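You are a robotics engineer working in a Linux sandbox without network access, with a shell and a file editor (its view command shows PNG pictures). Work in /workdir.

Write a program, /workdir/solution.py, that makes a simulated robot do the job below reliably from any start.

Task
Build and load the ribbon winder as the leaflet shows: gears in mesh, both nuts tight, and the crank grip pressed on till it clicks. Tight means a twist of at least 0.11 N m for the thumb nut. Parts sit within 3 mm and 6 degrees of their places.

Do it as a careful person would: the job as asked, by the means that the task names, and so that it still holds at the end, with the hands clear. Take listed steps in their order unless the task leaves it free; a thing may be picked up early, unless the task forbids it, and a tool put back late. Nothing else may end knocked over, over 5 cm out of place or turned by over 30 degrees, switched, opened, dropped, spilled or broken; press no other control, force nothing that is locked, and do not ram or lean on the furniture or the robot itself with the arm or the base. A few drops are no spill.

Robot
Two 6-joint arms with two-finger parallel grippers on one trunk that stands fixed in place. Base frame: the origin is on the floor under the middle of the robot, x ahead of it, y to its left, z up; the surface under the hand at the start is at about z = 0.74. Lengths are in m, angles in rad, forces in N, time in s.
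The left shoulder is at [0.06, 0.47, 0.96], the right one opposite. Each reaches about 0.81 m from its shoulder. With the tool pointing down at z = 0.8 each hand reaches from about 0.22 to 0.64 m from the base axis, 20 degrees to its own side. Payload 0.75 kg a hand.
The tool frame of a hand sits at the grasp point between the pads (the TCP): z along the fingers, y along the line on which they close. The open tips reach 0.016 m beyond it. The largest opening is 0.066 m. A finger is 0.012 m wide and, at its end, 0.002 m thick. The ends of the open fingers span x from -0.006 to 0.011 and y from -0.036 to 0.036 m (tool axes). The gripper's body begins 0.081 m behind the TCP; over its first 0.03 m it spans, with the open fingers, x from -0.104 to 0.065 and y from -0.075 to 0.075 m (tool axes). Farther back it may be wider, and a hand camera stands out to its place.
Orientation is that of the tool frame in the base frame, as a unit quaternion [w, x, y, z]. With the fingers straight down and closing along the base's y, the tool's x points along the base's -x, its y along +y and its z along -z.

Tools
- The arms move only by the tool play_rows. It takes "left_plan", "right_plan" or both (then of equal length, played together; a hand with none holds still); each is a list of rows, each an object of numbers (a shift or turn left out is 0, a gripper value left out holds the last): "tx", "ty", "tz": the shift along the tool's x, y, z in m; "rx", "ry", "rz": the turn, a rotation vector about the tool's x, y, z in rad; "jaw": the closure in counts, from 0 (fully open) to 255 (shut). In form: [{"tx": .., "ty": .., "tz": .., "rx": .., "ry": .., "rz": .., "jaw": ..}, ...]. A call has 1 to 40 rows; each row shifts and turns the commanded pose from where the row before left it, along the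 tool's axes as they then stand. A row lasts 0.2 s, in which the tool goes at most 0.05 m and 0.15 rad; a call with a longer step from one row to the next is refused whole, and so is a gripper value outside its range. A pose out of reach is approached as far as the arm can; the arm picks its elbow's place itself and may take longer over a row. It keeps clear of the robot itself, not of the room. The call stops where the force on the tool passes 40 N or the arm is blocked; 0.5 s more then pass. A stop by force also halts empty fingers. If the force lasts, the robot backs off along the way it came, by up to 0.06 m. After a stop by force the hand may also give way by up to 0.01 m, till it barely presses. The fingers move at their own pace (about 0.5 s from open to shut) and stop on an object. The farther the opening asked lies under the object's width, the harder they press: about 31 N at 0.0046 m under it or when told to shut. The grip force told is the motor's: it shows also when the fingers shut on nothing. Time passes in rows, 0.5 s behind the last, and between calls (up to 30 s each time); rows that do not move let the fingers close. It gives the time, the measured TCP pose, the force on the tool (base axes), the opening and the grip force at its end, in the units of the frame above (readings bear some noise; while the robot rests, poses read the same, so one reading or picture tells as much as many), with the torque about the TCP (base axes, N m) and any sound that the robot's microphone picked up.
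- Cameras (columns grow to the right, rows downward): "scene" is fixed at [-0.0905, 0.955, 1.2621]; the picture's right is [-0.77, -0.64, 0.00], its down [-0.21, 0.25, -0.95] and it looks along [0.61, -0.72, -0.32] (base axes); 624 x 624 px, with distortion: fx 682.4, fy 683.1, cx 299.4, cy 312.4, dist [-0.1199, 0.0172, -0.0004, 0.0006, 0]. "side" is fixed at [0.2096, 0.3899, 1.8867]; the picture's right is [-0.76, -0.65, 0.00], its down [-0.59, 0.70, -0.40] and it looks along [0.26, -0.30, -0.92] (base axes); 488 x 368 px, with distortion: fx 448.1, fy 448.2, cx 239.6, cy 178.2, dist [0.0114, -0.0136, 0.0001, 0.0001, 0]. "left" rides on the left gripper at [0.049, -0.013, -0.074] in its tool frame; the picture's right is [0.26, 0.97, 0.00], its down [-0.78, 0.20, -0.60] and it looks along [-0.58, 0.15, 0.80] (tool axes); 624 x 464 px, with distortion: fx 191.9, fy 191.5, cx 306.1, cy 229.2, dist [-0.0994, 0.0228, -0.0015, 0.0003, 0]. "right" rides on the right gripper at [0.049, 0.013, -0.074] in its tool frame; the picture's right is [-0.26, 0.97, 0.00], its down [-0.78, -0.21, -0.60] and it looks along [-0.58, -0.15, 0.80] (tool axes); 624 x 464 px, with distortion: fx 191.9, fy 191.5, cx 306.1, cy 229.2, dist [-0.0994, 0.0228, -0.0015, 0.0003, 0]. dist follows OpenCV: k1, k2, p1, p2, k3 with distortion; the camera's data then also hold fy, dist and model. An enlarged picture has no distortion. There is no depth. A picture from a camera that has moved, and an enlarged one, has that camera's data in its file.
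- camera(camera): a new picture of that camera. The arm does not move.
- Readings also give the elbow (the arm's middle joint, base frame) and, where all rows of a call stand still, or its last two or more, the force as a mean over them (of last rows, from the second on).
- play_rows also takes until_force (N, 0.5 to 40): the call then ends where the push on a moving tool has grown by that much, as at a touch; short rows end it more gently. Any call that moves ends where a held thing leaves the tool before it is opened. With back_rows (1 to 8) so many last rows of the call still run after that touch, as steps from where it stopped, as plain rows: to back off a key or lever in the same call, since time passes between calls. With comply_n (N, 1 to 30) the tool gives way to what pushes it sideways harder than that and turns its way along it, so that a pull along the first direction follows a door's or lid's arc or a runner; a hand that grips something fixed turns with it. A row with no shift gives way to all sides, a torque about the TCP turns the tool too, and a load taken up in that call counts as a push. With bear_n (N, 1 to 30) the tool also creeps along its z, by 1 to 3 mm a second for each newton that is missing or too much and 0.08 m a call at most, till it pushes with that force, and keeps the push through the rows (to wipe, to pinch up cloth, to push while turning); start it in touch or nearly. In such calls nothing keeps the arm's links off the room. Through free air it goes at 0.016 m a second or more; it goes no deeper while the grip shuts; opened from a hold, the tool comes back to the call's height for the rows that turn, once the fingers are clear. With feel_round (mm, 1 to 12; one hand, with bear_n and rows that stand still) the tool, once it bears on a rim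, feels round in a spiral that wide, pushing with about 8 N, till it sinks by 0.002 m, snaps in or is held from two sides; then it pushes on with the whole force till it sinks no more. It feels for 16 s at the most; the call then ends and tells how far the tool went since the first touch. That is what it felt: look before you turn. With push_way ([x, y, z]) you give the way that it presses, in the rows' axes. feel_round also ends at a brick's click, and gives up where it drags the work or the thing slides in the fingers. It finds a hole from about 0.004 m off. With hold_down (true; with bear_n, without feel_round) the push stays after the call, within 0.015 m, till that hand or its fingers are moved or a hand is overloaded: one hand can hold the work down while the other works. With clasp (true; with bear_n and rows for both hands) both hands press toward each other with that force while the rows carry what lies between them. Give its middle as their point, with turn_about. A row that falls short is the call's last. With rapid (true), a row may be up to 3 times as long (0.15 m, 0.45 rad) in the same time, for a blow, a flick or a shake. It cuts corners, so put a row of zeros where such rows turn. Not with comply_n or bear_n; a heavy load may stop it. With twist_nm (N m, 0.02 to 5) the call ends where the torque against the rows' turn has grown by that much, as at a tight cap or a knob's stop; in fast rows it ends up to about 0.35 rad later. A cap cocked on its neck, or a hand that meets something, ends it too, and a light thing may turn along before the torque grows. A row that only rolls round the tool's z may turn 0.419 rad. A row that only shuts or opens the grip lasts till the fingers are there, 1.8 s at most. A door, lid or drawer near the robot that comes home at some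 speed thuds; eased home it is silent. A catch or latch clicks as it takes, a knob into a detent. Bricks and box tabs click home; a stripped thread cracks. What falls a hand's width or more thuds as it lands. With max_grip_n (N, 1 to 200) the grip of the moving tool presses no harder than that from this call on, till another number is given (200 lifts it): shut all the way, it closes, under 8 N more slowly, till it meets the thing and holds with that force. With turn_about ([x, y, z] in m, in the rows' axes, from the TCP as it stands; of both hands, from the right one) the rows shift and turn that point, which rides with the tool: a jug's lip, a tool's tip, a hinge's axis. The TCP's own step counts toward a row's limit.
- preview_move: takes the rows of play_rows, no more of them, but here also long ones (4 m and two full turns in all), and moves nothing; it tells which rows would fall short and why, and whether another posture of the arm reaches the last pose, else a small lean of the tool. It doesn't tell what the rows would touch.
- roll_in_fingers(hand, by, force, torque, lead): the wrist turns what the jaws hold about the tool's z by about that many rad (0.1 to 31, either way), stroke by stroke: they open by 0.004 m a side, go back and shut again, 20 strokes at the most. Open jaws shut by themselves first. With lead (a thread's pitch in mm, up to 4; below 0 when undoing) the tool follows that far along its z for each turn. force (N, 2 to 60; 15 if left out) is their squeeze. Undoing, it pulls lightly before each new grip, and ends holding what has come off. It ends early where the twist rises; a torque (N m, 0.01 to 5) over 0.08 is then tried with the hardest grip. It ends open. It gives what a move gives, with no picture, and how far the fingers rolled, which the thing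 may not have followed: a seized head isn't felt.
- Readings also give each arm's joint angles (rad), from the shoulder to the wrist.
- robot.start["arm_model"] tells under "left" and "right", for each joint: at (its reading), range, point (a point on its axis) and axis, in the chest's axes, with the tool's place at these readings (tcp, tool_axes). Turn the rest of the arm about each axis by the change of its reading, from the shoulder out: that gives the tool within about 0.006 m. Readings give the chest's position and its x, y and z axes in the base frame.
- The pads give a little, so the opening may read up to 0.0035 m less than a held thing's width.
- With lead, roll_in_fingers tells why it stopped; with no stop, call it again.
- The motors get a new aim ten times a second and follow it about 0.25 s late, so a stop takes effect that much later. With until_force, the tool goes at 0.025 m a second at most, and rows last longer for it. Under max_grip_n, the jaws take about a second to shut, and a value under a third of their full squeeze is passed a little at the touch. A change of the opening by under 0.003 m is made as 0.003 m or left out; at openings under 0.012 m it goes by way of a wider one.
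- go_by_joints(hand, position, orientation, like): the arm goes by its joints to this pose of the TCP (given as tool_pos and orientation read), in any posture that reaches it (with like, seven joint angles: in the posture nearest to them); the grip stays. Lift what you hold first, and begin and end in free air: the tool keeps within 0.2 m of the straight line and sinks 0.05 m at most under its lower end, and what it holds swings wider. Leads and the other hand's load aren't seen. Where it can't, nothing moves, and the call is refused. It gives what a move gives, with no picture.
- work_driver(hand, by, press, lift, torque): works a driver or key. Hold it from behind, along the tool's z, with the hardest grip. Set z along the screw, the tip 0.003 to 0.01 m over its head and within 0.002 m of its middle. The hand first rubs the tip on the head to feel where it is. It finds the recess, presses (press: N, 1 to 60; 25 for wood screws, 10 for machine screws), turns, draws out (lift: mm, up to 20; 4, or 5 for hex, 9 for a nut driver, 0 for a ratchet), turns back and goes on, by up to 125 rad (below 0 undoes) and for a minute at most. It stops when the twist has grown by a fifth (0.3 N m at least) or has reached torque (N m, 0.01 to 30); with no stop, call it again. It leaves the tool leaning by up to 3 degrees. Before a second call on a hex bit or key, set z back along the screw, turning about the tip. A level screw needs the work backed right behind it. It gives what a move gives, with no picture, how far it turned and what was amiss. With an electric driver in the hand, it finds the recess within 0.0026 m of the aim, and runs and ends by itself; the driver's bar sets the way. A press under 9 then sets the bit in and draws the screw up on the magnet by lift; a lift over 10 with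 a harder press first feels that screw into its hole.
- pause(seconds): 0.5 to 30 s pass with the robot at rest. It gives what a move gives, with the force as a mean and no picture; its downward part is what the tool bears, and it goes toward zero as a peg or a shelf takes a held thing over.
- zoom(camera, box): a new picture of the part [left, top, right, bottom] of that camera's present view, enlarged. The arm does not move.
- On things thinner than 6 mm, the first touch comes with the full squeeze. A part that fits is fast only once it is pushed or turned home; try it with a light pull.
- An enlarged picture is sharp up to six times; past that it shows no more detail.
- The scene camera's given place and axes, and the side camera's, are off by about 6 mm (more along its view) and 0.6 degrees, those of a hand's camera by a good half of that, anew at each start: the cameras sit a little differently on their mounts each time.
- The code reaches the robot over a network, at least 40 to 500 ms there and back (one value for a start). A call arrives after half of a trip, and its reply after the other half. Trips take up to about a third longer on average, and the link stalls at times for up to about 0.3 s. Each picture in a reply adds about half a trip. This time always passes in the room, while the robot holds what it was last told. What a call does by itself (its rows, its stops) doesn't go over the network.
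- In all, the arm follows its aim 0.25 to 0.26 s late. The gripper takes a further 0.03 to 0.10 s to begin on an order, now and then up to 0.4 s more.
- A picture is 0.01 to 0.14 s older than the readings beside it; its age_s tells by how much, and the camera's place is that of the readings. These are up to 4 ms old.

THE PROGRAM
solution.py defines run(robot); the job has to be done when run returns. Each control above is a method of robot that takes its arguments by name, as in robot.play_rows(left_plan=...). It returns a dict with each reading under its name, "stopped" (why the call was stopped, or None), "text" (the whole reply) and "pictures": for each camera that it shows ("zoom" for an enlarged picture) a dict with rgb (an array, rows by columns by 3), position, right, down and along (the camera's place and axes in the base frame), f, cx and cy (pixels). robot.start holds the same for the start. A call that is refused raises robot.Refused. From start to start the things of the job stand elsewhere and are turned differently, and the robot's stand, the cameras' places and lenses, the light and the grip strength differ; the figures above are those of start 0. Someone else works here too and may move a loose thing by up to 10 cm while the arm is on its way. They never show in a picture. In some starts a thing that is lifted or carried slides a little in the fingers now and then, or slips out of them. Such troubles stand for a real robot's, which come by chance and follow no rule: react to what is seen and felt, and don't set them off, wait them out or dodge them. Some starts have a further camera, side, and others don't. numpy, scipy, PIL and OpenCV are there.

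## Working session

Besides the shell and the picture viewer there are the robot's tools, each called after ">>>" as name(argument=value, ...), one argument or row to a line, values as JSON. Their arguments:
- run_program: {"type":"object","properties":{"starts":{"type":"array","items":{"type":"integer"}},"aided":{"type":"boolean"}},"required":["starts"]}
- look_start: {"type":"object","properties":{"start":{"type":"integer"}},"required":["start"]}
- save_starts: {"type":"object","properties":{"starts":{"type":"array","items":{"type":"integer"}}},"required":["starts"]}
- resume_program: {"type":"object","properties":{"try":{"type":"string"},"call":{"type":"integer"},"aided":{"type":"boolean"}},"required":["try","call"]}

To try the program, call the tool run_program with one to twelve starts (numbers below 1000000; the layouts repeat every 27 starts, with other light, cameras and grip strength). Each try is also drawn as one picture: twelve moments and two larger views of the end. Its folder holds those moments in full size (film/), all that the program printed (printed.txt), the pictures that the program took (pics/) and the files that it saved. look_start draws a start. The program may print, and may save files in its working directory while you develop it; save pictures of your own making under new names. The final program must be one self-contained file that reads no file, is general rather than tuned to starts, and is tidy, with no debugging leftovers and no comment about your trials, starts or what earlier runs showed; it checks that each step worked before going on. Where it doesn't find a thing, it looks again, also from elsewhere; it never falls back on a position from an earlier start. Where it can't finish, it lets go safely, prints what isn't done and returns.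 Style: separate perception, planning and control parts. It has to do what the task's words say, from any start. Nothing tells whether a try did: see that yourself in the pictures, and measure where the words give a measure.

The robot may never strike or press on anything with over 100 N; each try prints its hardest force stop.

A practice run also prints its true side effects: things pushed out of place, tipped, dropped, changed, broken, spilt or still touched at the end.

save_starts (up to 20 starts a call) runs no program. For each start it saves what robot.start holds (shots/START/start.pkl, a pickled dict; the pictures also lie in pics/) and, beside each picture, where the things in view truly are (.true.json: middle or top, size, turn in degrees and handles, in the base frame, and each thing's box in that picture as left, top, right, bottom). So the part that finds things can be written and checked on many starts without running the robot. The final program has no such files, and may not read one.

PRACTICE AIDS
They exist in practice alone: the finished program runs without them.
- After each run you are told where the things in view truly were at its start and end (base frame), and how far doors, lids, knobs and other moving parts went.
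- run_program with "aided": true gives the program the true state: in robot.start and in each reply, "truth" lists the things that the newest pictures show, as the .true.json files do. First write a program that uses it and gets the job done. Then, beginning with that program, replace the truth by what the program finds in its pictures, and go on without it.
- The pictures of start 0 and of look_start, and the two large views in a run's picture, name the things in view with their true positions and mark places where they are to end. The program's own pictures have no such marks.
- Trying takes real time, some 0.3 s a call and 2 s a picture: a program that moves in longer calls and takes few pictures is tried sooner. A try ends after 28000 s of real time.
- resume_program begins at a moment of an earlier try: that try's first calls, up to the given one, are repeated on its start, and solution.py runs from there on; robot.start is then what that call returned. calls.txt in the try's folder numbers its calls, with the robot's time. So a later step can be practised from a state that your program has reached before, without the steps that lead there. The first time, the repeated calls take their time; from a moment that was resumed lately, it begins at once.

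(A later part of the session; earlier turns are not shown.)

View /tmp/ov0.png

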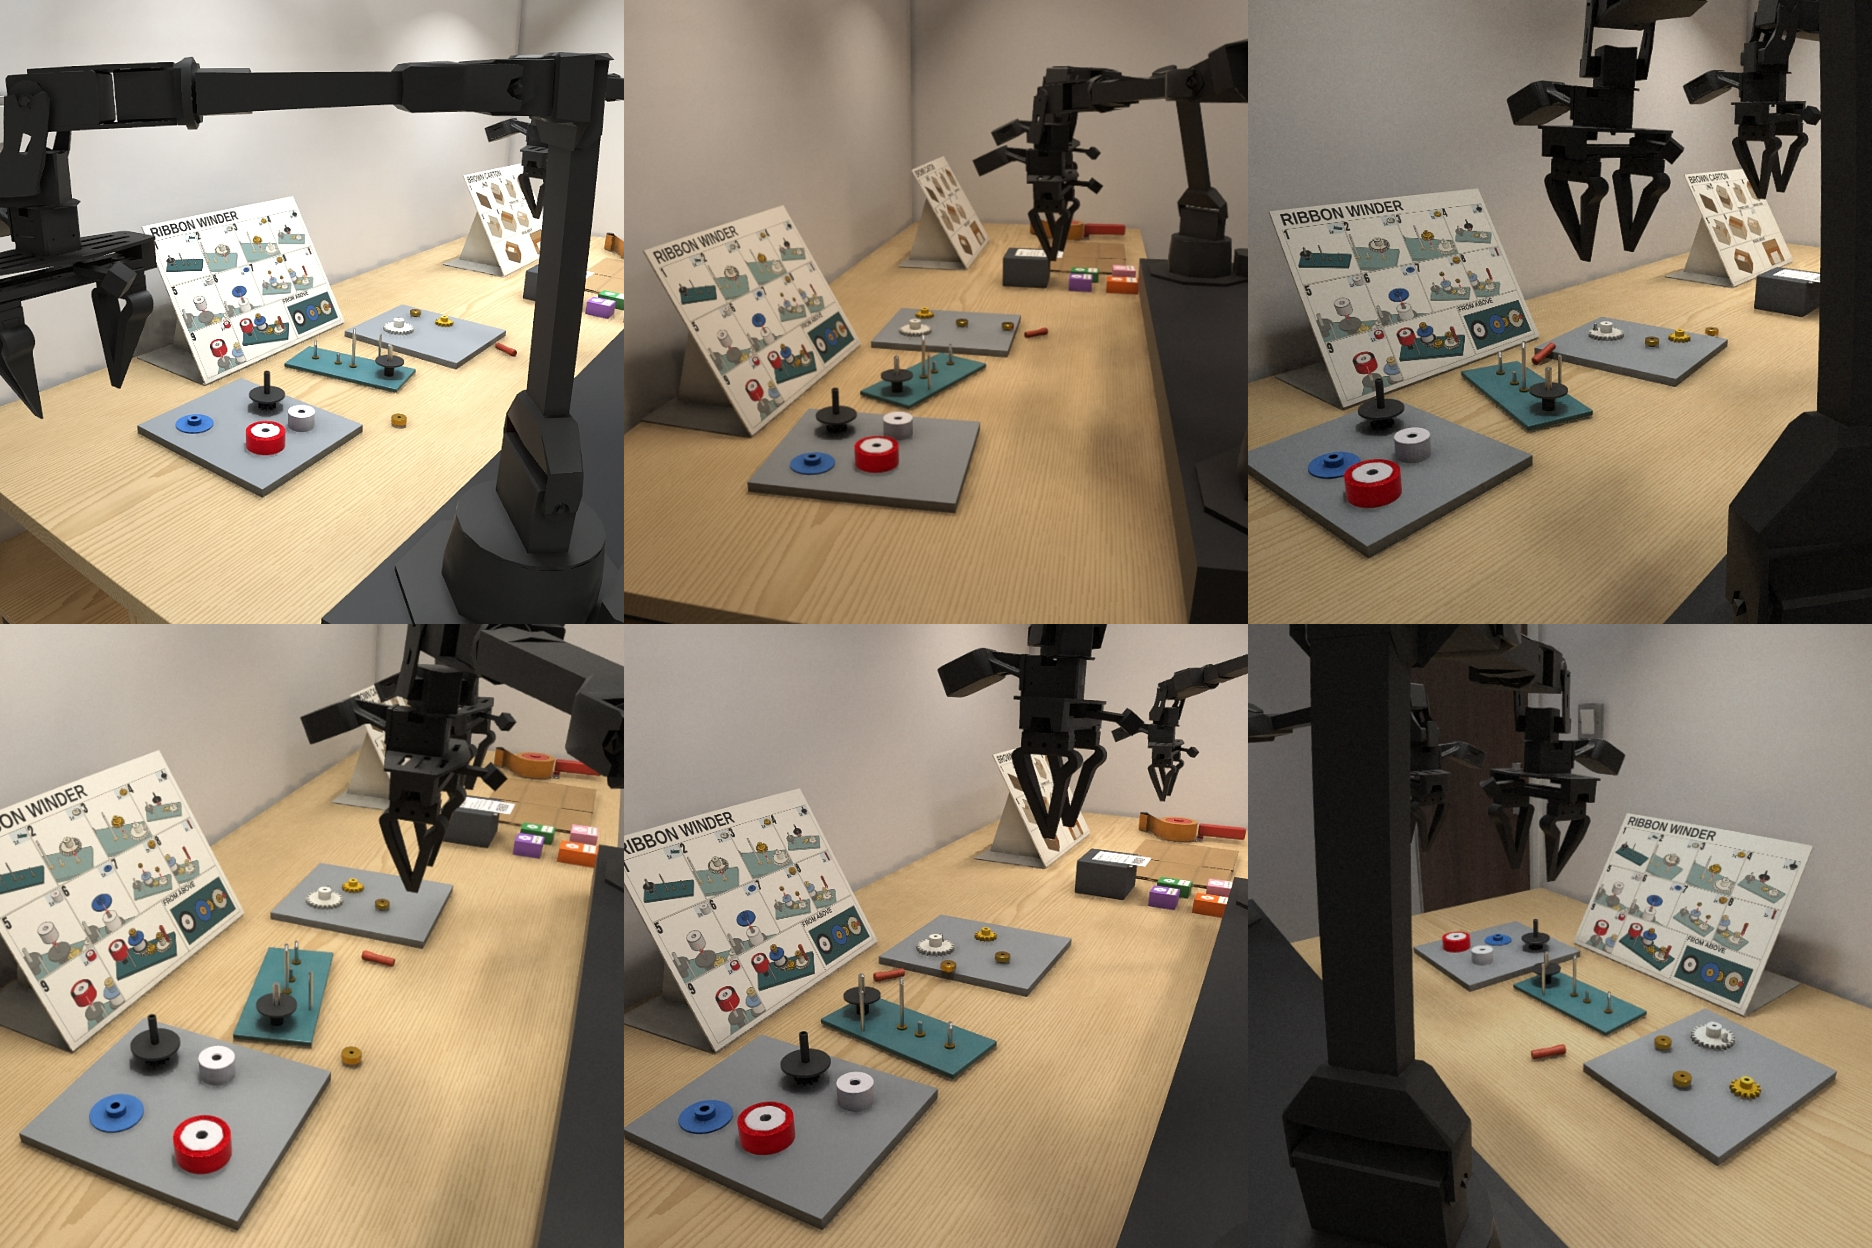

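View /tmp/ov6.png

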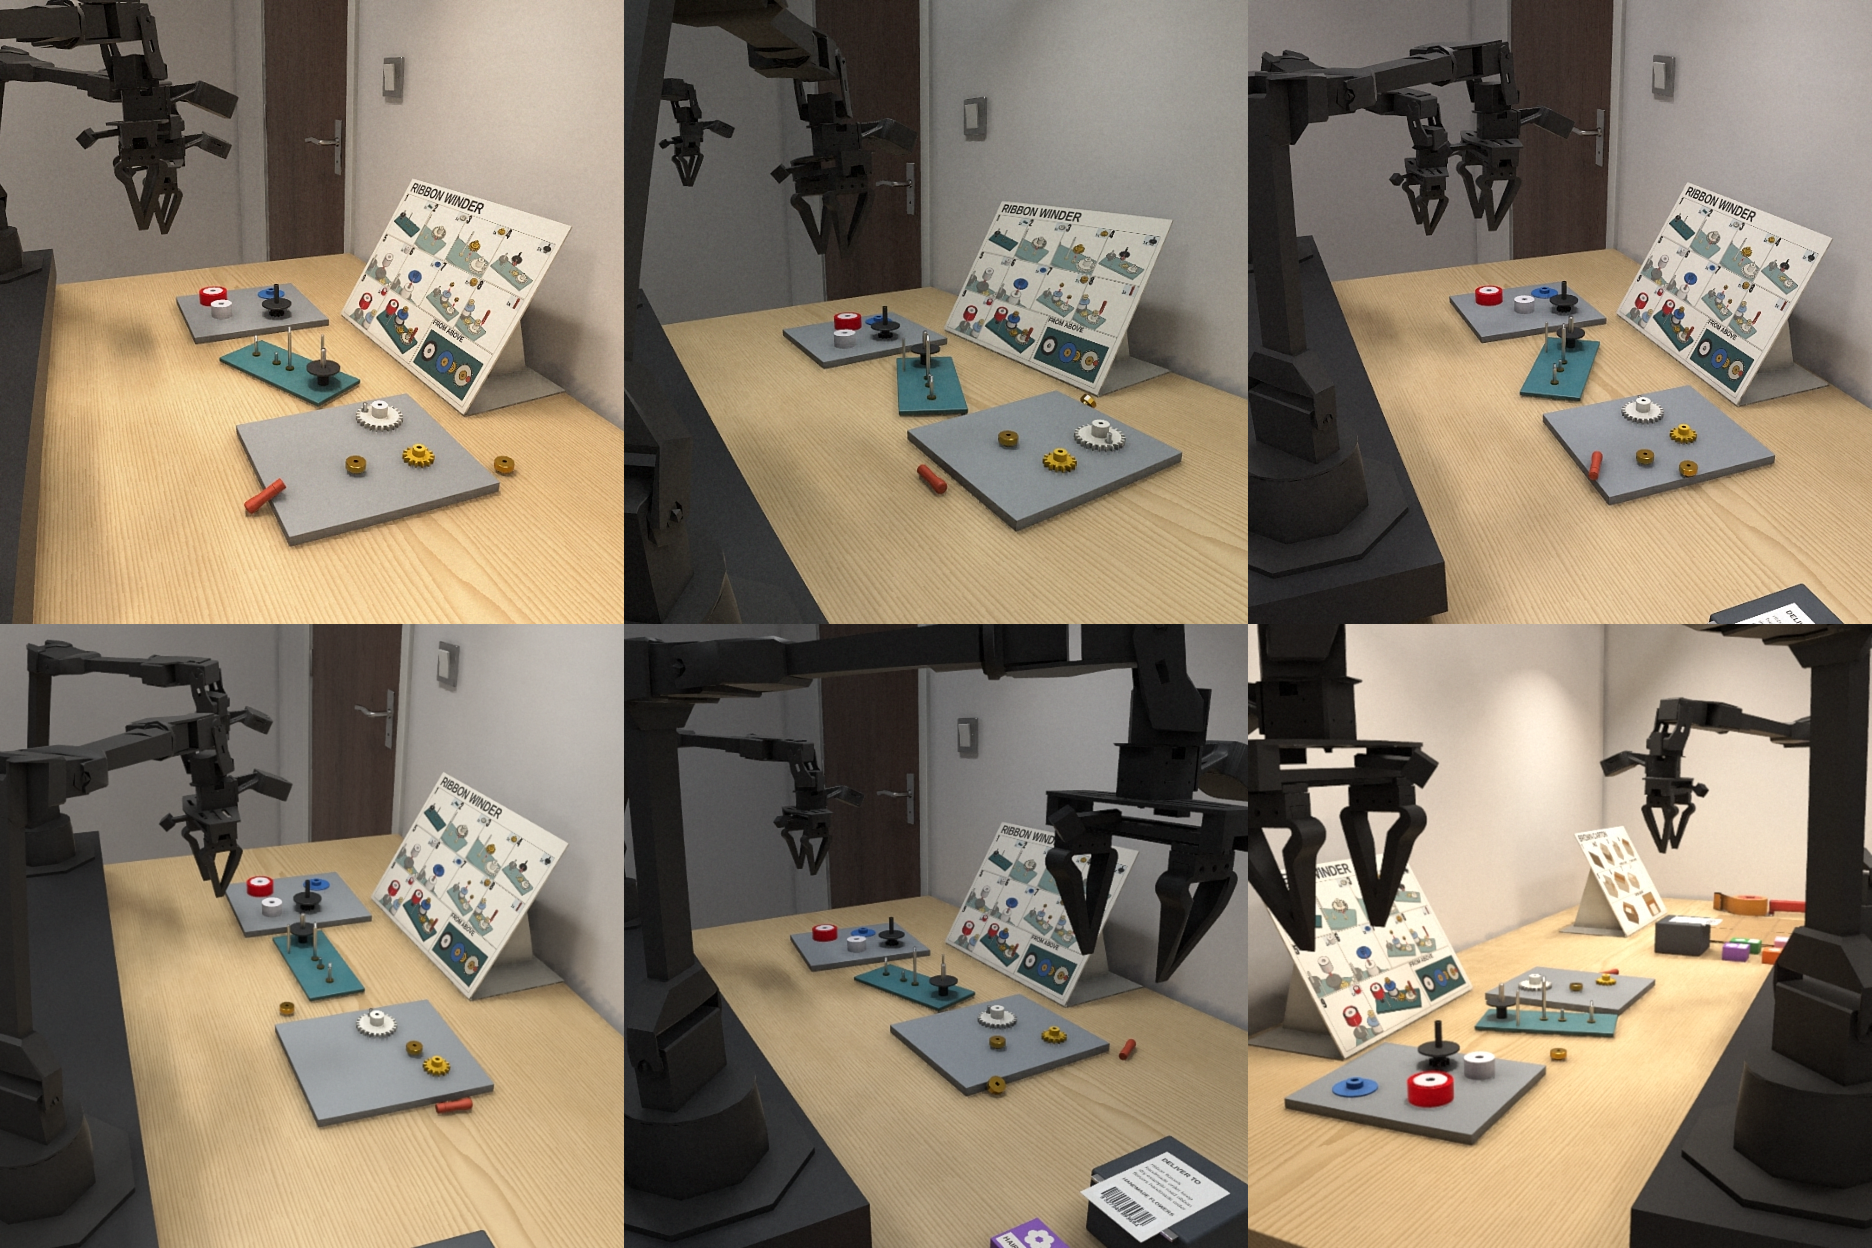

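```bash
cd /workdir; for n in 'large gear' 'small gear' 'spindle' 'core' 'top flange' 'supply roll' 'gear board' 'spool board'; do echo $n; grep -E "$n" /tmp/ov.txt | sed -E 's/^ *[a-z ]+//' | awk '{printf "%s%s%s y%s t%s | ", $1,$2,$3,$4,$5}'; echo; done
```

```text
large gear
[0.601,-0.212,0.766] y-57.0 t0 | [0.615,-0.205,0.766] y-90.0 t0 | [0.665,-0.245,0.766] y9.0 t0 | [0.599,-0.334,0.766] y-89.0 t0 | [0.611,-0.187,0.766] y-90.0 t0 | [0.613,-0.305,0.766] y-91.0 t0 | [0.613,-0.189,0.766] y132.0 t0 | [0.613,-0.283,0.766] y-107.0 t0 | [0.566,-0.293,0.766] y77.0 t0 | [0.555,-0.192,0.766] y95.0 t0 | [0.582,-0.212,0.766] y95.0 t0 | [0.61,-0.197,0.766] y-91.0 t0 | [0.662,-0.319,0.766] y-2.0 t0 | [0.607,-0.294,0.766] y-132.0 t0 | [0.529,-0.193,0.766] y-61.0 t0 | [0.583,-0.265,0.766] y22.0 t0 | [0.595,-0.213,0.766] y-91.0 t0 | [0.601,-0.227,0.766] y-98.0 t0 | [0.615,-0.205,0.766] y-90.0 t0 | [0.493,-0.31,0.766] y102.0 t0 | 
small gear
[0.544,-0.307,0.763] y-166.0 t0 | [0.62,-0.31,0.763] y-90.0 t0 | [0.551,-0.308,0.763] y156.0 t0 | [0.572,-0.402,0.763] y1.0 t0 | [0.556,-0.274,0.763] y94.0 t0 | [0.543,-0.409,0.763] y60.0 t0 | [0.617,-0.29,0.763] y-167.0 t0 | [0.528,-0.299,0.763] y73.0 t0 | [0.588,-0.375,0.763] y-168.0 t0 | [0.6,-0.314,0.763] y-90.0 t0 | [0.62,-0.31,0.763] y-90.0 t0 | [0.496,-0.278,0.763] y-76.0 t0 | [0.554,-0.39,0.763] y103.0 t0 | [0.602,-0.399,0.763] y84.0 t0 | [0.58,-0.313,0.763] y-86.0 t0 | [0.527,-0.354,0.763] y-112.0 t0 | [0.525,-0.306,0.763] y153.0 t0 | [0.545,-0.33,0.763] y21.0 t0 | [0.575,-0.288,0.763] y159.0 t0 | [0.619,-0.326,0.763] y172.0 t0 | 
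spindle
[0.575,0.229,0.785] y167.0 t0 | [0.62,0.248,0.785] y-88.0 t0 | [0.67,0.24,0.785] y-90.0 t0 | [0.62,0.14,0.785] y-90.0 t0 | [0.568,0.232,0.785] y149.0 t0 | [0.62,0.14,0.785] y-90.0 t0 | [0.597,0.23,0.785] y20.0 t0 | [0.584,0.244,0.785] y-2.0 t0 | [0.62,0.14,0.785] y-90.0 t0 | [0.569,0.24,0.785] y166.0 t0 | [0.612,0.234,0.785] y-98.0 t0 | [0.565,0.225,0.785] y85.0 t0 | [0.633,0.126,0.785] y134.0 t0 | [0.62,0.14,0.785] y-90.0 t0 | [0.62,0.24,0.785] y-90.0 t0 | [0.611,0.192,0.785] y-87.0 t0 | [0.586,0.23,0.785] y176.0 t0 | [0.62,0.24,0.785] y-90.0 t0 | [0.608,0.239,0.785] y-94.0 t0 | [0.588,0.183,0.785] y-93.0 t0 | 
core
[0.495,0.24,0.766] y-90.0 t0 | [0.532,0.243,0.766] y-96.0 t0 | [0.58,0.264,0.766] y-107.0 t0 | [0.542,0.133,0.766] y-26.0 t0 | [0.495,0.24,0.766] y-90.0 t0 | [0.5,0.151,0.766] y171.0 t0 | [0.495,0.265,0.766] y-17.0 t0 | [0.495,0.24,0.766] y-90.0 t0 | [0.546,0.17,0.766] y8.0 t0 | [0.495,0.24,0.766] y-90.0 t0 | [0.532,0.24,0.766] y65.0 t0 | [0.497,0.236,0.766] y-88.0 t0 | [0.545,0.14,0.766] y-90.0 t0 | [0.495,0.14,0.766] y-90.0 t0 | [0.495,0.24,0.766] y-90.0 t0 | [0.499,0.199,0.766] y-107.0 t0 | [0.495,0.24,0.766] y-90.0 t0 | [0.52,0.227,0.766] y139.0 t0 | [0.542,0.273,0.766] y173.0 t0 | [0.507,0.203,0.766] y46.0 t0 | 
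top flange
[0.62,0.345,0.76] y-90.0 t0 | [0.616,0.353,0.76] y-88.0 t0 | [0.626,0.34,0.76] y-21.0 t0 | [0.608,0.236,0.76] y-126.0 t0 | [0.62,0.345,0.76] y-90.0 t0 | [0.583,0.224,0.76] y170.0 t0 | [0.62,0.345,0.76] y-90.0 t0 | [0.62,0.345,0.76] y-90.0 t0 | [0.62,0.245,0.76] y-90.0 t0 | [0.62,0.345,0.76] y-90.0 t0 | [0.591,0.341,0.76] y50.0 t0 | [0.618,0.346,0.76] y-88.0 t0 | [0.656,0.223,0.76] y16.0 t0 | [0.62,0.245,0.76] y-90.0 t0 | [0.596,0.339,0.76] y158.0 t0 | [0.601,0.264,0.76] y85.0 t0 | [0.609,0.355,0.76] y103.0 t0 | [0.584,0.352,0.76] y67.0 t0 | [0.615,0.344,0.76] y-94.0 t0 | [0.594,0.288,0.76] y-93.0 t0 | 
supply roll
[0.497,0.319,0.766] y63.0 t0 | [0.537,0.33,0.766] y-104.0 t0 | [0.545,0.345,0.766] y-90.0 t0 | [0.495,0.245,0.766] y-90.0 t0 | [0.54,0.338,0.766] y12.0 t0 | [0.495,0.245,0.766] y-90.0 t0 | [0.495,0.345,0.766] y-90.0 t0 | [0.548,0.345,0.766] y179.0 t0 | [0.495,0.245,0.766] y-90.0 t0 | [0.495,0.345,0.766] y-90.0 t0 | [0.502,0.354,0.766] y-98.0 t0 | [0.514,0.33,0.766] y-60.0 t0 | [0.57,0.238,0.766] y163.0 t0 | [0.514,0.226,0.766] y131.0 t0 | [0.516,0.306,0.766] y177.0 t0 | [0.512,0.288,0.766] y-57.0 t0 | [0.495,0.345,0.766] y-90.0 t0 | [0.495,0.345,0.766] y-90.0 t0 | [0.49,0.353,0.766] y-94.0 t0 | [0.495,0.298,0.766] y-37.0 t0 | 
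gear board
[0.555,-0.25,0.747] y-90.0 t0 | [0.555,-0.25,0.747] y-90.0 t0 | [0.604,-0.242,0.747] y-85.0 t0 | [0.54,-0.38,0.747] y-89.0 t0 | [0.552,-0.348,0.747] y-91.0 t0 | [0.555,-0.25,0.747] y-90.0 t0 | [0.549,-0.244,0.747] y-91.0 t0 | [0.555,-0.35,0.747] y-90.0 t0 | [0.535,-0.255,0.747] y-90.0 t0 | [0.55,-0.241,0.747] y-91.0 t0 | [0.614,-0.346,0.747] y-97.0 t0 | [0.568,-0.349,0.747] y-93.0 t0 | [0.562,-0.296,0.747] y-94.0 t0 | [0.535,-0.263,0.747] y-98.0 t0 | [0.555,-0.25,0.747] y-90.0 t0 | [0.555,-0.3,0.747] y-90.0 t0 | 
spool board
[0.553,0.296,0.747] y-88.0 t0 | [0.605,0.29,0.747] y-90.0 t0 | [0.555,0.19,0.747] y-90.0 t0 | [0.555,0.19,0.747] y-90.0 t0 | [0.555,0.29,0.747] y-90.0 t0 | [0.555,0.19,0.747] y-90.0 t0 | [0.555,0.29,0.747] y-90.0 t0 | [0.555,0.292,0.747] y-98.0 t0 | [0.555,0.19,0.747] y-90.0 t0 | [0.555,0.29,0.747] y-90.0 t0 | [0.544,0.238,0.747] y-87.0 t0 | [0.555,0.29,0.747] y-90.0 t0 | [0.546,0.294,0.747] y-94.0 t0 | [0.526,0.237,0.747] y-93.0 t0 | 
```

```bash
cd /workdir; cat > solution.py <<'EOF'
import numpy as np, time, pickle
from scipy.spatial.transform import Rotation as Rot
def pose(r,h):
    q=r[h+'_orientation']; return np.array(r[h+'_tool_pos']), Rot.from_quat([q[1],q[2],q[3],q[0]]).as_matrix()
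def rows_to(p0,R0,p1,R1,step=0.03,ang=0.12):
    rv=Rot.from_matrix(R0.T@R1).as_rotvec()
    n=int(max(1,np.ceil(np.linalg.norm(p1-p0)/step),np.ceil(np.linalg.norm(rv)/ang)))
    rows=[];R=R0
    for i in range(n):
        d=R.T@(p1-p0)/n
        rows.append(dict(tx=d[0],ty=d[1],tz=d[2],rx=rv[0]/n,ry=rv[1]/n,rz=rv[2]/n))
        R=R@Rot.from_rotvec(rv/n).as_matrix()
    return [{k:float(v) for k,v in r.items()} for r in rows]
DOWN=np.diag([-1.,1,-1])
def run(robot):
    r=robot.start
    p,R=pose(r,'right')
    t=time.time()
    def go(p1,R1,**k):
        nonlocal p,R
        t=time.time()
        r=robot.play_rows(right_plan=rows_to(p,R,np.array(p1),R1),**k)
        p,R=np.array(p1),R1
        pm,Rm=pose(r,'right')
        print('t',r['time_s'],'wall %.2f'%(time.time()-t),'cmd',p.round(4),'err mm',((pm-p)*1000).round(1),'deg',np.degrees(Rot.from_matrix(Rm@R.T).as_rotvec()).round(2),'F',r['right_wrist_force'],r['right_ft_torque'],r['stopped'],list(r['pictures']))
        return r
    r=go([0.45,-0.1,0.95],DOWN)
    print(r['text']); print(r.keys())
    print(robot.preview_move(right_plan=[{'tx':-0.3},{'tx':-0.2}]))
    for i in range(3): r=go(p,R)
    r=robot.pause(seconds=3); print(r['text'])
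    for ax in range(3):
        for s in (1,-1):
            for i in range(6):
                d=np.zeros(3); d[ax]=0.001*s
                go(p+d,R)
    r=go([0.53,0.0,0.88],DOWN)
    r=robot.camera(camera='right'); print(r['text'], r.keys())
    r=robot.zoom(camera='right',box=[200,100,420,300]); print(r['text'],{k:v for k,v in r['pictures']['zoom'].items() if k!='rgb'},r['pictures']['zoom']['rgb'].shape)
EOF
```

```text
(no output)
```

>>> run_program(
  starts=[0],
)

```text
start 0: the program ran to its end; ended at 41 s after 45 calls; force stops 0; side effects: none; picture: runs/003_start0/film.png
truly, at the start (base frame, m): winder base middle [0.576, -0.001, 0.783], turned 11.0 degrees; large gear middle [0.601, -0.212, 0.766], turned -57.0 degrees; small gear middle [0.544, -0.307, 0.763], turned -166.0 degrees; geared spindle middle [0.575, 0.229, 0.785], turned 167.0 degrees; empty core middle [0.495, 0.24, 0.766], turned -90.0 degrees; top flange middle [0.62, 0.345, 0.76], turned -90.0 degrees; supply roll middle [0.497, 0.319, 0.766], turned 63.0 degrees; thumb nut middle [0.396, 0.117, 0.747], turned 170.0 degrees; thumb nut middle [0.619, -0.313, 0.76], turned -154.0 degrees; crank grip middle [0.387, -0.277, 0.747], turned -113.0 degrees; gear board middle [0.555, -0.25, 0.747], turned -90.0 degrees
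truly, at the end (base frame, m): winder base middle [0.576, -0.001, 0.783], turned 11.0 degrees; large gear middle [0.601, -0.212, 0.766], turned -57.0 degrees; small gear middle [0.544, -0.307, 0.763], turned -166.0 degrees; geared spindle middle [0.575, 0.229, 0.785], turned 167.0 degrees; empty core middle [0.495, 0.24, 0.766], turned -90.0 degrees; top flange middle [0.62, 0.345, 0.76], turned -90.0 degrees; supply roll middle [0.497, 0.319, 0.766], turned 63.0 degrees; thumb nut middle [0.396, 0.117, 0.747], turned 170.0 degrees; thumb nut middle [0.619, -0.313, 0.76], turned -154.0 degrees; crank grip middle [0.387, -0.277, 0.747], turned -113.0 degrees; gear board middle [0.555, -0.25, 0.747], turned -90.0 degrees; winder leaflet middle [0.825, 0.013, 0.873], turned -90.0 degrees; spool board middle [0.555, 0.29, 0.747], turned -90.0 degrees
eg [-0.34  0.34 -0.23] F [3.2, 3.9, 1.7] [-0.06, 0.08, 0.0] None []
t 28.1 wall 0.73 cmd [ 0.45  -0.099  0.95 ] err mm [-0.1  1.9 -2.2] deg [-0.23  0.46 -0.34] F [5.3, 5.3, 1.9] [-0.08, 0.08, 0.02] None []
t 28.9 wall 0.72 cmd [ 0.45 -0.1   0.95] err mm [-0.2  1.9 -4.9] deg [-0.46  0.57 -0.34] F [6.7, 6.4, 2.7] [-0.12, 0.09, -0.04] None []
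t 29.8 wall 1.43 cmd [ 0.45  -0.1    0.951] err mm [ 0.1  1.4 -6. ] deg [-0.46  0.57 -0.34] F [3.6, 3.7, 1.8] [0.04, 0.05, 0.0] None []
t 30.6 wall 0.76 cmd [ 0.45  -0.1    0.952] err mm [-0.5  0.6 -7. ] deg [-0.69  0.8  -0.34] F [-6.4, -5.4, -3.3] [0.12, -0.11, 0.01] None []
t 31.5 wall 0.71 cmd [ 0.45  -0.1    0.953] err mm [-0.4  0.6 -7.8] deg [-0.69  0.69 -0.34] F [1.3, 0.8, 0.1] [0.0, -0.03, -0.04] None []
t 32.3 wall 0.76 cmd [ 0.45  -0.1    0.954] err mm [-0.5  0.5 -8.7] deg [-0.69  0.8  -0.34] F [-2.8, -2.1, -2.3] [0.09, -0.1, -0.02] None []
t 33.2 wall 0.81 cmd [ 0.45  -0.1    0.955] err mm [-1.   0.  -9.3] deg [-0.8   0.92 -0.34] F [-4.7, -2.6, -3.0] [0.14, -0.14, -0.02] None []
t 34.0 wall 0.84 cmd [ 0.45  -0.1    0.956] err mm [-0.6  0.  -8. ] deg [-0.8   0.8  -0.34] F [-6.5, -6.3, -2.8] [0.12, -0.09, -0.03] None []
t 34.9 wall 1.51 cmd [ 0.45  -0.1    0.955] err mm [-0.5  0.1 -6.6] deg [-0.8   0.8  -0.34] F [-5.2, -4.7, -3.0] [0.06, -0.04, 0.0] None []
t 35.7 wall 0.67 cmd [ 0.45  -0.1    0.954] err mm [-0.3  0.5 -5.7] deg [-0.69  0.8  -0.23] F [-1.9, -1.1, -1.0] [-0.13, 0.13, -0.02] None []
t 36.6 wall 0.77 cmd [ 0.45  -0.1    0.953] err mm [ 0.4  0.9 -5.1] deg [-0.46  0.57 -0.34] F [6.3, 7.4, 1.6] [-0.07, 0.12, 0.01] None []
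t 37.4 wall 0.76 cmd [ 0.45  -0.1    0.952] err mm [ 0.2  0.8 -4.9] deg [-0.57  0.57 -0.34] F [7.1, 6.0, 2.7] [-0.1, 0.11, -0.05] None []
t 38.3 wall 0.73 cmd [ 0.45  -0.1    0.951] err mm [ 0.3  0.7 -4.8] deg [-0.57  0.57 -0.34] F [6.4, 6.2, 2.2] [-0.14, 0.12, 0.01] None []
t 39.1 wall 0.75 cmd [ 0.45 -0.1   0.95] err mm [ 0.1  0.8 -6.3] deg [-0.57  0.57 -0.34] F [5.7, 6.9, 2.4] [-0.1, 0.12, 0.02] None []
t 40.5 wall 2.11 cmd [0.53 0.   0.88] err mm [-51.8 -64.7  47.9] deg [ 0.11  0.   -0.11] F [-2.5, -2.5, 0.9] [0.06, -0.09, 0.0] None []
taken dict_keys(['stopped', 'text', 'taken', 'pictures'])
2.15 times; it has an f, cx and cy of its own {'position': array([ 0.4296, -0.0527,  1.002 ]), 'right': array([0.258 , 0.9662, 0.003 ]), 'down': array([ 0.7771, -0.2094,  0.5935]), 'along': array([ 0.5741, -0.1508, -0.8048]), 'f': 411.7, 'cx': 302.7, 'cy': 298.1, 'age_s': 0.055} (458, 624, 3)
```

```bash
cd /workdir; d=$(ls -d runs/* | tail -1); cat $d/printed.txt; ls $d/pics | wc -l; ls $d/pics | tail
```

```text
t 2.1 wall 2.16 cmd [ 0.45 -0.1   0.95] err mm [-2.1 -1.   3. ] deg [ 0.    0.11 -0.34] F [-9.5, -8.6, -4.2] [0.08, -0.09, -0.05] None []
time_s: 2.1
left_tool_pos: [0.3318, 0.7123, 1.0468]
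left_orientation: [-0.014, 0.0, 1.0, -0.012]
left_wrist_force: [1.0, 0.3, 0.1]
left_ft_torque: [0.0, 0.01, 0.0]
left_finger_gap: 0.066
left_gripper_force: 0.0
left_joint angles: [-0.728, 0.042, 0.0, 1.566, -0.002, 1.571, -0.728]
left_elbow: [0.114, 0.518, 1.2569]
right_tool_pos: [0.4479, -0.101, 0.953]
right_orientation: [-0.001, 0.003, 1.0, 0.0]
right_wrist_force: [-9.5, -8.6, -4.2]
right_ft_torque: [0.08, -0.09, -0.05]
right_finger_gap: 0.066
right_gripper_force: 0.0
right_joint angles: [0.761, 0.684, 0.0, 0.894, 0.002, 1.566, 0.764]
right_elbow: [0.2311, -0.3079, 1.1551]
right joints allow a turn about the tool's z of: [2.269, -3.665]
chest position: [-0.0001, 0.0, 0.9601]
chest axes: [[1.0, 0.0, 0.0], [0.0, 1.0, 0.0], [0.0, 0.0, 1.0]]
dict_keys(['stopped', 'text', 'time_s', 'left_tool_pos', 'left_orientation', 'left_wrist_force', 'left_ft_torque', 'left_finger_gap', 'left_gripper_force', 'left_joint angles', 'left_elbow', 'right_tool_pos', 'right_orientation', 'right_wrist_force', 'right_ft_torque', 'right_finger_gap', 'right_gripper_force', 'right_joint angles', 'right_elbow', "right joints allow a turn about the tool's z of", 'chest position', 'chest axes', 'pictures'])
{'stopped': None, 'text': 'right hand would fall short: row 1, 2 (row 1: the arm is stretched; short by 0.251 m and 0.0 rad; no clear posture reaches the last pose from here)', 'right hand would fall short': 'row 1, 2 (row 1: the arm is stretched; short by 0.251 m and 0.0 rad; no clear posture reaches the last pose from here)', 'pictures': {}}
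t 3.1 wall 0.87 cmd [ 0.45 -0.1   0.95] err mm [-1.1  0.   2.7] deg [ 0.    0.   -0.34] F [-9.4, -8.5, -3.0] [0.07, -0.08, 0.02] None []
t 3.9 wall 0.75 cmd [ 0.45 -0.1   0.95] err mm [-1.   0.1  2.7] deg [ 0.    0.   -0.34] F [-8.7, -7.9, -3.0] [0.09, -0.1, -0.02] None []
t 4.8 wall 0.87 cmd [ 0.45 -0.1   0.95] err mm [-0.8  0.1  2.8] deg [ 0.11  0.   -0.34] F [-7.6, -6.9, -1.2] [0.1, -0.06, -0.02] None []
time_s: 8.5
left_tool_pos: [0.3318, 0.7122, 1.0466]
left_orientation: [-0.014, 0.0, 1.0, -0.012]
left_wrist_force: [0.1, 0.0, 0.1]
left_mean force: [0.23, 0.08, 0.27]
left_ft_torque: [0.0, 0.01, 0.01]
left_finger_gap: 0.066
left_gripper_force: 0.0
left_joint angles: [-0.728, 0.042, 0.0, 1.567, -0.002, 1.571, -0.728]
left_elbow: [0.114, 0.518, 1.2569]
right_tool_pos: [0.4494, -0.0999, 0.9532]
right_orientation: [0.0, 0.003, 1.0, 0.001]
right_wrist_force: [-7.5, -6.0, -1.0]
right_mean force: [-7.26, -6.75, -1.89]
right_ft_torque: [0.08, -0.08, -0.02]
right_finger_gap: 0.066
right_gripper_force: 0.0
right_joint angles: [0.759, 0.691, 0.0, 0.881, 0.002, 1.569, 0.764]
right_elbow: [0.232, -0.3068, 1.1529]
chest position: [-0.0001, 0.0, 0.9601]
chest axes: [[1.0, 0.0, 0.0], [0.0, 1.0, 0.0], [0.0, 0.0, 1.0]]
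t 9.4 wall 1.72 cmd [ 0.451 -0.1    0.95 ] err mm [-1.3  0.4  2.9] deg [ 0.    0.   -0.34] F [-10.1, -8.2, -3.3] [0.09, -0.14, -0.02] None []
t 10.2 wall 0.82 cmd [ 0.452 -0.1    0.95 ] err mm [-1.4  0.1  2.7] deg [ 0.    0.   -0.34] F [-10.5, -8.6, -3.6] [0.1, -0.13, -0.03] None []
t 11.1 wall 0.82 cmd [ 0.453 -0.1    0.95 ] err mm [-0.9  0.4  2.5] deg [ 0.    0.   -0.34] F [-10.9, -9.4, -3.1] [0.11, -0.12, 0.0] None []
t 11.9 wall 0.78 cmd [ 0.454 -0.1    0.95 ] err mm [-1.7  0.4  2.6] deg [ 0.    0.   -0.34] F [-9.5, -8.5, -3.2] [0.09, -0.13, 0.02] None []
t 12.7 wall 0.74 cmd [ 0.455 -0.1    0.95 ] err mm [-1.8  0.   2.2] deg [ 0.    0.11 -0.34] F [-11.1, -9.4, -2.3] [0.1, -0.14, -0.02] None []
t 13.6 wall 0.76 cmd [ 0.456 -0.1    0.95 ] err mm [-1.8  0.   1.6] deg [ 0.    0.11 -0.34] F [-9.4, -10.7, -2.9] [0.14, -0.1, 0.0] None []
t 14.4 wall 1.46 cmd [ 0.455 -0.1    0.95 ] err mm [-0.7  0.   1.7] deg [ 0.    0.11 -0.34] F [-6.5, -5.3, -1.1] [0.07, -0.06, -0.01] None []
t 15.3 wall 0.78 cmd [ 0.454 -0.1    0.95 ] err mm [0.4 0.  1.7] deg [ 0.    0.11 -0.34] F [1.0, 1.8, 1.6] [-0.02, 0.05, 0.02] None []
t 16.1 wall 0.81 cmd [ 0.453 -0.1    0.95 ] err mm [1.3 0.  1.4] deg [-0.11  0.11 -0.34] F [2.6, 2.0, 1.9] [-0.07, 0.08, -0.01] None []
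t 17.0 wall 0.76 cmd [ 0.452 -0.1    0.95 ] err mm [ 2.  -0.6 -1.1] deg [-0.23  0.34 -0.34] F [5.3, 4.6, 3.4] [-0.11, 0.13, 0.0] None []
t 17.9 wall 0.82 cmd [ 0.451 -0.1    0.95 ] err mm [ 1.9 -0.5 -3.1] deg [-0.46  0.34 -0.23] F [6.4, 5.1, 2.2] [-0.13, 0.11, 0.05] None []
t 18.7 wall 0.73 cmd [ 0.45 -0.1   0.95] err mm [ 1.9 -0.7 -5. ] deg [-0.46  0.57 -0.23] F [6.7, 5.6, 2.8] [-0.11, 0.09, 0.02] None []
t 19.5 wall 1.46 cmd [ 0.45  -0.099  0.95 ] err mm [ 1.5 -1.4 -5.1] deg [-0.46  0.57 -0.23] F [1.8, 1.3, 1.4] [-0.04, 0.04, 0.05] None []
t 20.4 wall 0.74 cmd [ 0.45  -0.098  0.95 ] err mm [ 0.5 -1.7 -4.9] deg [-0.46  0.57 -0.23] F [-1.9, -2.1, -1.4] [0.04, -0.01, 0.04] None []
t 21.2 wall 0.80 cmd [ 0.45  -0.097  0.95 ] err mm [ 0.4 -1.7 -3.4] deg [-0.46  0.46 -0.23] F [-7.3, -7.6, -4.1] [0.13, -0.12, 0.04] None []
t 22.1 wall 0.76 cmd [ 0.45  -0.096  0.95 ] err mm [ 0.  -1.8 -2.2] deg [-0.34  0.46 -0.23] F [-8.2, -7.7, -2.9] [0.14, -0.06, 0.03] None []
t 22.9 wall 0.75 cmd [ 0.45  -0.095  0.95 ] err mm [-0.3 -1.1 -0.2] deg [-0.23  0.34 -0.23] F [-9.2, -9.4, -2.8] [0.12, -0.12, -0.04] None []
t 23.8 wall 0.78 cmd [ 0.45  -0.094  0.95 ] err mm [-0.4 -1.5  1. ] deg [-0.11  0.23 -0.23] F [-9.6, -9.3, -3.1] [0.14, -0.11, 0.02] None []
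t 24.6 wall 1.48 cmd [ 0.45  -0.095  0.95 ] err mm [-0.6  0.   1.5] deg [-0.11  0.11 -0.23] F [-1.8, -1.9, 0.6] [-0.05, 0.04, 0.0] None []
t 25.5 wall 0.75 cmd [ 0.45  -0.096  0.95 ] err mm [-0.6  1.4  1.3] deg [-0.11  0.11 -0.23] F [3.3, 3.3, 1.9] [-0.09, 0.1, 0.02] None []
t 26.4 wall 0.77 cmd [ 0.45  -0.097  0.95 ] err mm [-0.4  2.1  0.4] deg [-0.11  0.11 -0.23] F [4.0, 3.4, 3.1] [-0.09, 0.08, -0.03] None []
t 27.2 wall 0.74 cmd [ 0.45  -0.098  0.95 ] err mm [-0.7  1.9 -2.1] deg [-0.34  0.34 -0.23] F [3.2, 3.9, 1.7] [-0.06, 0.08, 0.0] None []
t 28.1 wall 0.73 cmd [ 0.45  -0.099  0.95 ] err mm [-0.1  1.9 -2.2] deg [-0.23  0.46 -0.34] F [5.3, 5.3, 1.9] [-0.08, 0.08, 0.02] None []
t 28.9 wall 0.72 cmd [ 0.45 -0.1   0.95] err mm [-0.2  1.9 -4.9] deg [-0.46  0.57 -0.34] F [6.7, 6.4, 2.7] [-0.12, 0.09, -0.04] None []
t 29.8 wall 1.43 cmd [ 0.45  -0.1    0.951] err mm [ 0.1  1.4 -6. ] deg [-0.46  0.57 -0.34] F [3.6, 3.7, 1.8] [0.04, 0.05, 0.0] None []
t 30.6 wall 0.76 cmd [ 0.45  -0.1    0.952] err mm [-0.5  0.6 -7. ] deg [-0.69  0.8  -0.34] F [-6.4, -5.4, -3.3] [0.12, -0.11, 0.01] None []
t 31.5 wall 0.71 cmd [ 0.45  -0.1    0.953] err mm [-0.4  0.6 -7.8] deg [-0.69  0.69 -0.34] F [1.3, 0.8, 0.1] [0.0, -0.03, -0.04] None []
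t 32.3 wall 0.76 cmd [ 0.45  -0.1    0.954] err mm [-0.5  0.5 -8.7] deg [-0.69  0.8  -0.34] F [-2.8, -2.1, -2.3] [0.09, -0.1, -0.02] None []
t 33.2 wall 0.81 cmd [ 0.45  -0.1    0.955] err mm [-1.   0.  -9.3] deg [-0.8   0.92 -0.34] F [-4.7, -2.6, -3.0] [0.14, -0.14, -0.02] None []
t 34.0 wall 0.84 cmd [ 0.45  -0.1    0.956] err mm [-0.6  0.  -8. ] deg [-0.8   0.8  -0.34] F [-6.5, -6.3, -2.8] [0.12, -0.09, -0.03] None []
t 34.9 wall 1.51 cmd [ 0.45  -0.1    0.955] err mm [-0.5  0.1 -6.6] deg [-0.8   0.8  -0.34] F [-5.2, -4.7, -3.0] [0.06, -0.04, 0.0] None []
t 35.7 wall 0.67 cmd [ 0.45  -0.1    0.954] err mm [-0.3  0.5 -5.7] deg [-0.69  0.8  -0.23] F [-1.9, -1.1, -1.0] [-0.13, 0.13, -0.02] None []
t 36.6 wall 0.77 cmd [ 0.45  -0.1    0.953] err mm [ 0.4  0.9 -5.1] deg [-0.46  0.57 -0.34] F [6.3, 7.4, 1.6] [-0.07, 0.12, 0.01] None []
t 37.4 wall 0.76 cmd [ 0.45  -0.1    0.952] err mm [ 0.2  0.8 -4.9] deg [-0.57  0.57 -0.34] F [7.1, 6.0, 2.7] [-0.1, 0.11, -0.05] None []
t 38.3 wall 0.73 cmd [ 0.45  -0.1    0.951] err mm [ 0.3  0.7 -4.8] deg [-0.57  0.57 -0.34] F [6.4, 6.2, 2.2] [-0.14, 0.12, 0.01] None []
t 39.1 wall 0.75 cmd [ 0.45 -0.1   0.95] err mm [ 0.1  0.8 -6.3] deg [-0.57  0.57 -0.34] F [5.7, 6.9, 2.4] [-0.1, 0.12, 0.02] None []
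t 40.5 wall 2.11 cmd [0.53 0.   0.88] err mm [-51.8 -64.7  47.9] deg [ 0.11  0.   -0.11] F [-2.5, -2.5, 0.9] [0.06, -0.09, 0.0] None []
taken dict_keys(['stopped', 'text', 'taken', 'pictures'])
2.15 times; it has an f, cx and cy of its own {'position': array([ 0.4296, -0.0527,  1.002 ]), 'right': array([0.258 , 0.9662, 0.003 ]), 'down': array([ 0.7771, -0.2094,  0.5935]), 'along': array([ 0.5741, -0.1508, -0.8048]), 'f': 411.7, 'cx': 302.7, 'cy': 298.1, 'age_s': 0.055} (458, 624, 3)
12
000_right.json
000_right.png
000_scene.json
000_scene.png
000_side.json
000_side.png
051_right.json
051_right.png
052_zoom.json
052_zoom.png
```

View /workdir/runs/003_start0/pics/051_right.png

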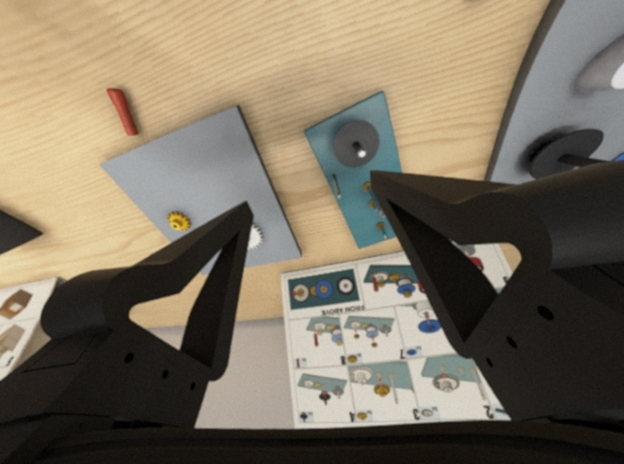

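```bash
cd /workdir; tail -5 runs/003_start0/calls.txt; python3 - <<'EOF'
import pickle, numpy as np
for i in (0,1,5,9):
    s=pickle.load(open(f'shots/{i}/start.pkl','rb'))
    for h in ('left','right'):
        m=s['arm_model'][h]; P=np.array(m['point']); 
        print(i,h,P[0],P[1],[round(np.linalg.norm(P[b]-P[a]),4) for a,b in ((1,3),(3,4),(4,5),(5,6))], np.linalg.norm(np.array(m['tcp'])-P[6]).round(4), m['at'])
EOF
```

```text
41 38.3 s play_rows
42 39.1 s play_rows
43 40.5 s play_rows
44 40.6 s camera
45 40.8 s zoom
0 left [ 0.06    0.47   -0.0481] [0.06 0.47 0.  ] [np.float64(0.3059), np.float64(0.2), np.float64(0.0999), np.float64(0.1047)] 0.0951 [-0.72728, 0.04136, 0.0, 1.56626, -0.0014, 1.57132, -0.72798]
0 right [ 0.06  -0.47  -0.048] [ 0.06 -0.47  0.  ] [np.float64(0.3058), np.float64(0.2), np.float64(0.1001), np.float64(0.1048)] 0.0949 [0.87266, 0.09948, 0.0, 1.43798, 0.00105, 1.61583, 0.86987]
1 left [ 0.06   0.47  -0.048] [0.06 0.47 0.  ] [np.float64(0.3059), np.float64(0.2001), np.float64(0.1), np.float64(0.1047)] 0.095 [0.9142, 0.33859, 0.0, 1.30289, 0.0, 1.51425, 0.91281]
1 right [ 0.06   -0.47   -0.0481] [ 0.06 -0.47  0.  ] [np.float64(0.3059), np.float64(0.2), np.float64(0.1), np.float64(0.1047)] 0.095 [0.91926, 0.35064, 0.0, 1.18874, -0.00087, 1.61286, 0.9163]
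5 left [ 0.06    0.47   -0.0481] [0.06 0.47 0.  ] [np.float64(0.3058), np.float64(0.1999), np.float64(0.1), np.float64(0.1047)] 0.095 [0.95051, 0.51609, 0.0, 0.93742, -0.00052, 1.70135, 0.94859]
5 right [ 0.06  -0.47  -0.048] [ 0.06 -0.47  0.  ] [np.float64(0.3059), np.float64(0.2), np.float64(0.1), np.float64(0.1047)] 0.095 [0.71349, 0.14835, 0.0, 1.45508, -0.00105, 1.5509, 0.7114]
9 left [ 0.06    0.47   -0.0481] [0.06 0.47 0.  ] [np.float64(0.3059), np.float64(0.2001), np.float64(0.1), np.float64(0.1047)] 0.095 [0.721, 0.18117, 0.0, 1.41023, 0.0, 1.56242, 0.72012]
9 right [ 0.06  -0.47  -0.048] [ 0.06 -0.47  0.  ] [np.float64(0.3059), np.float64(0.2), np.float64(0.1), np.float64(0.1047)] 0.095 [0.88314, 0.17401, 0.0, 1.47882, 0.00192, 1.50133, 0.88244]
```

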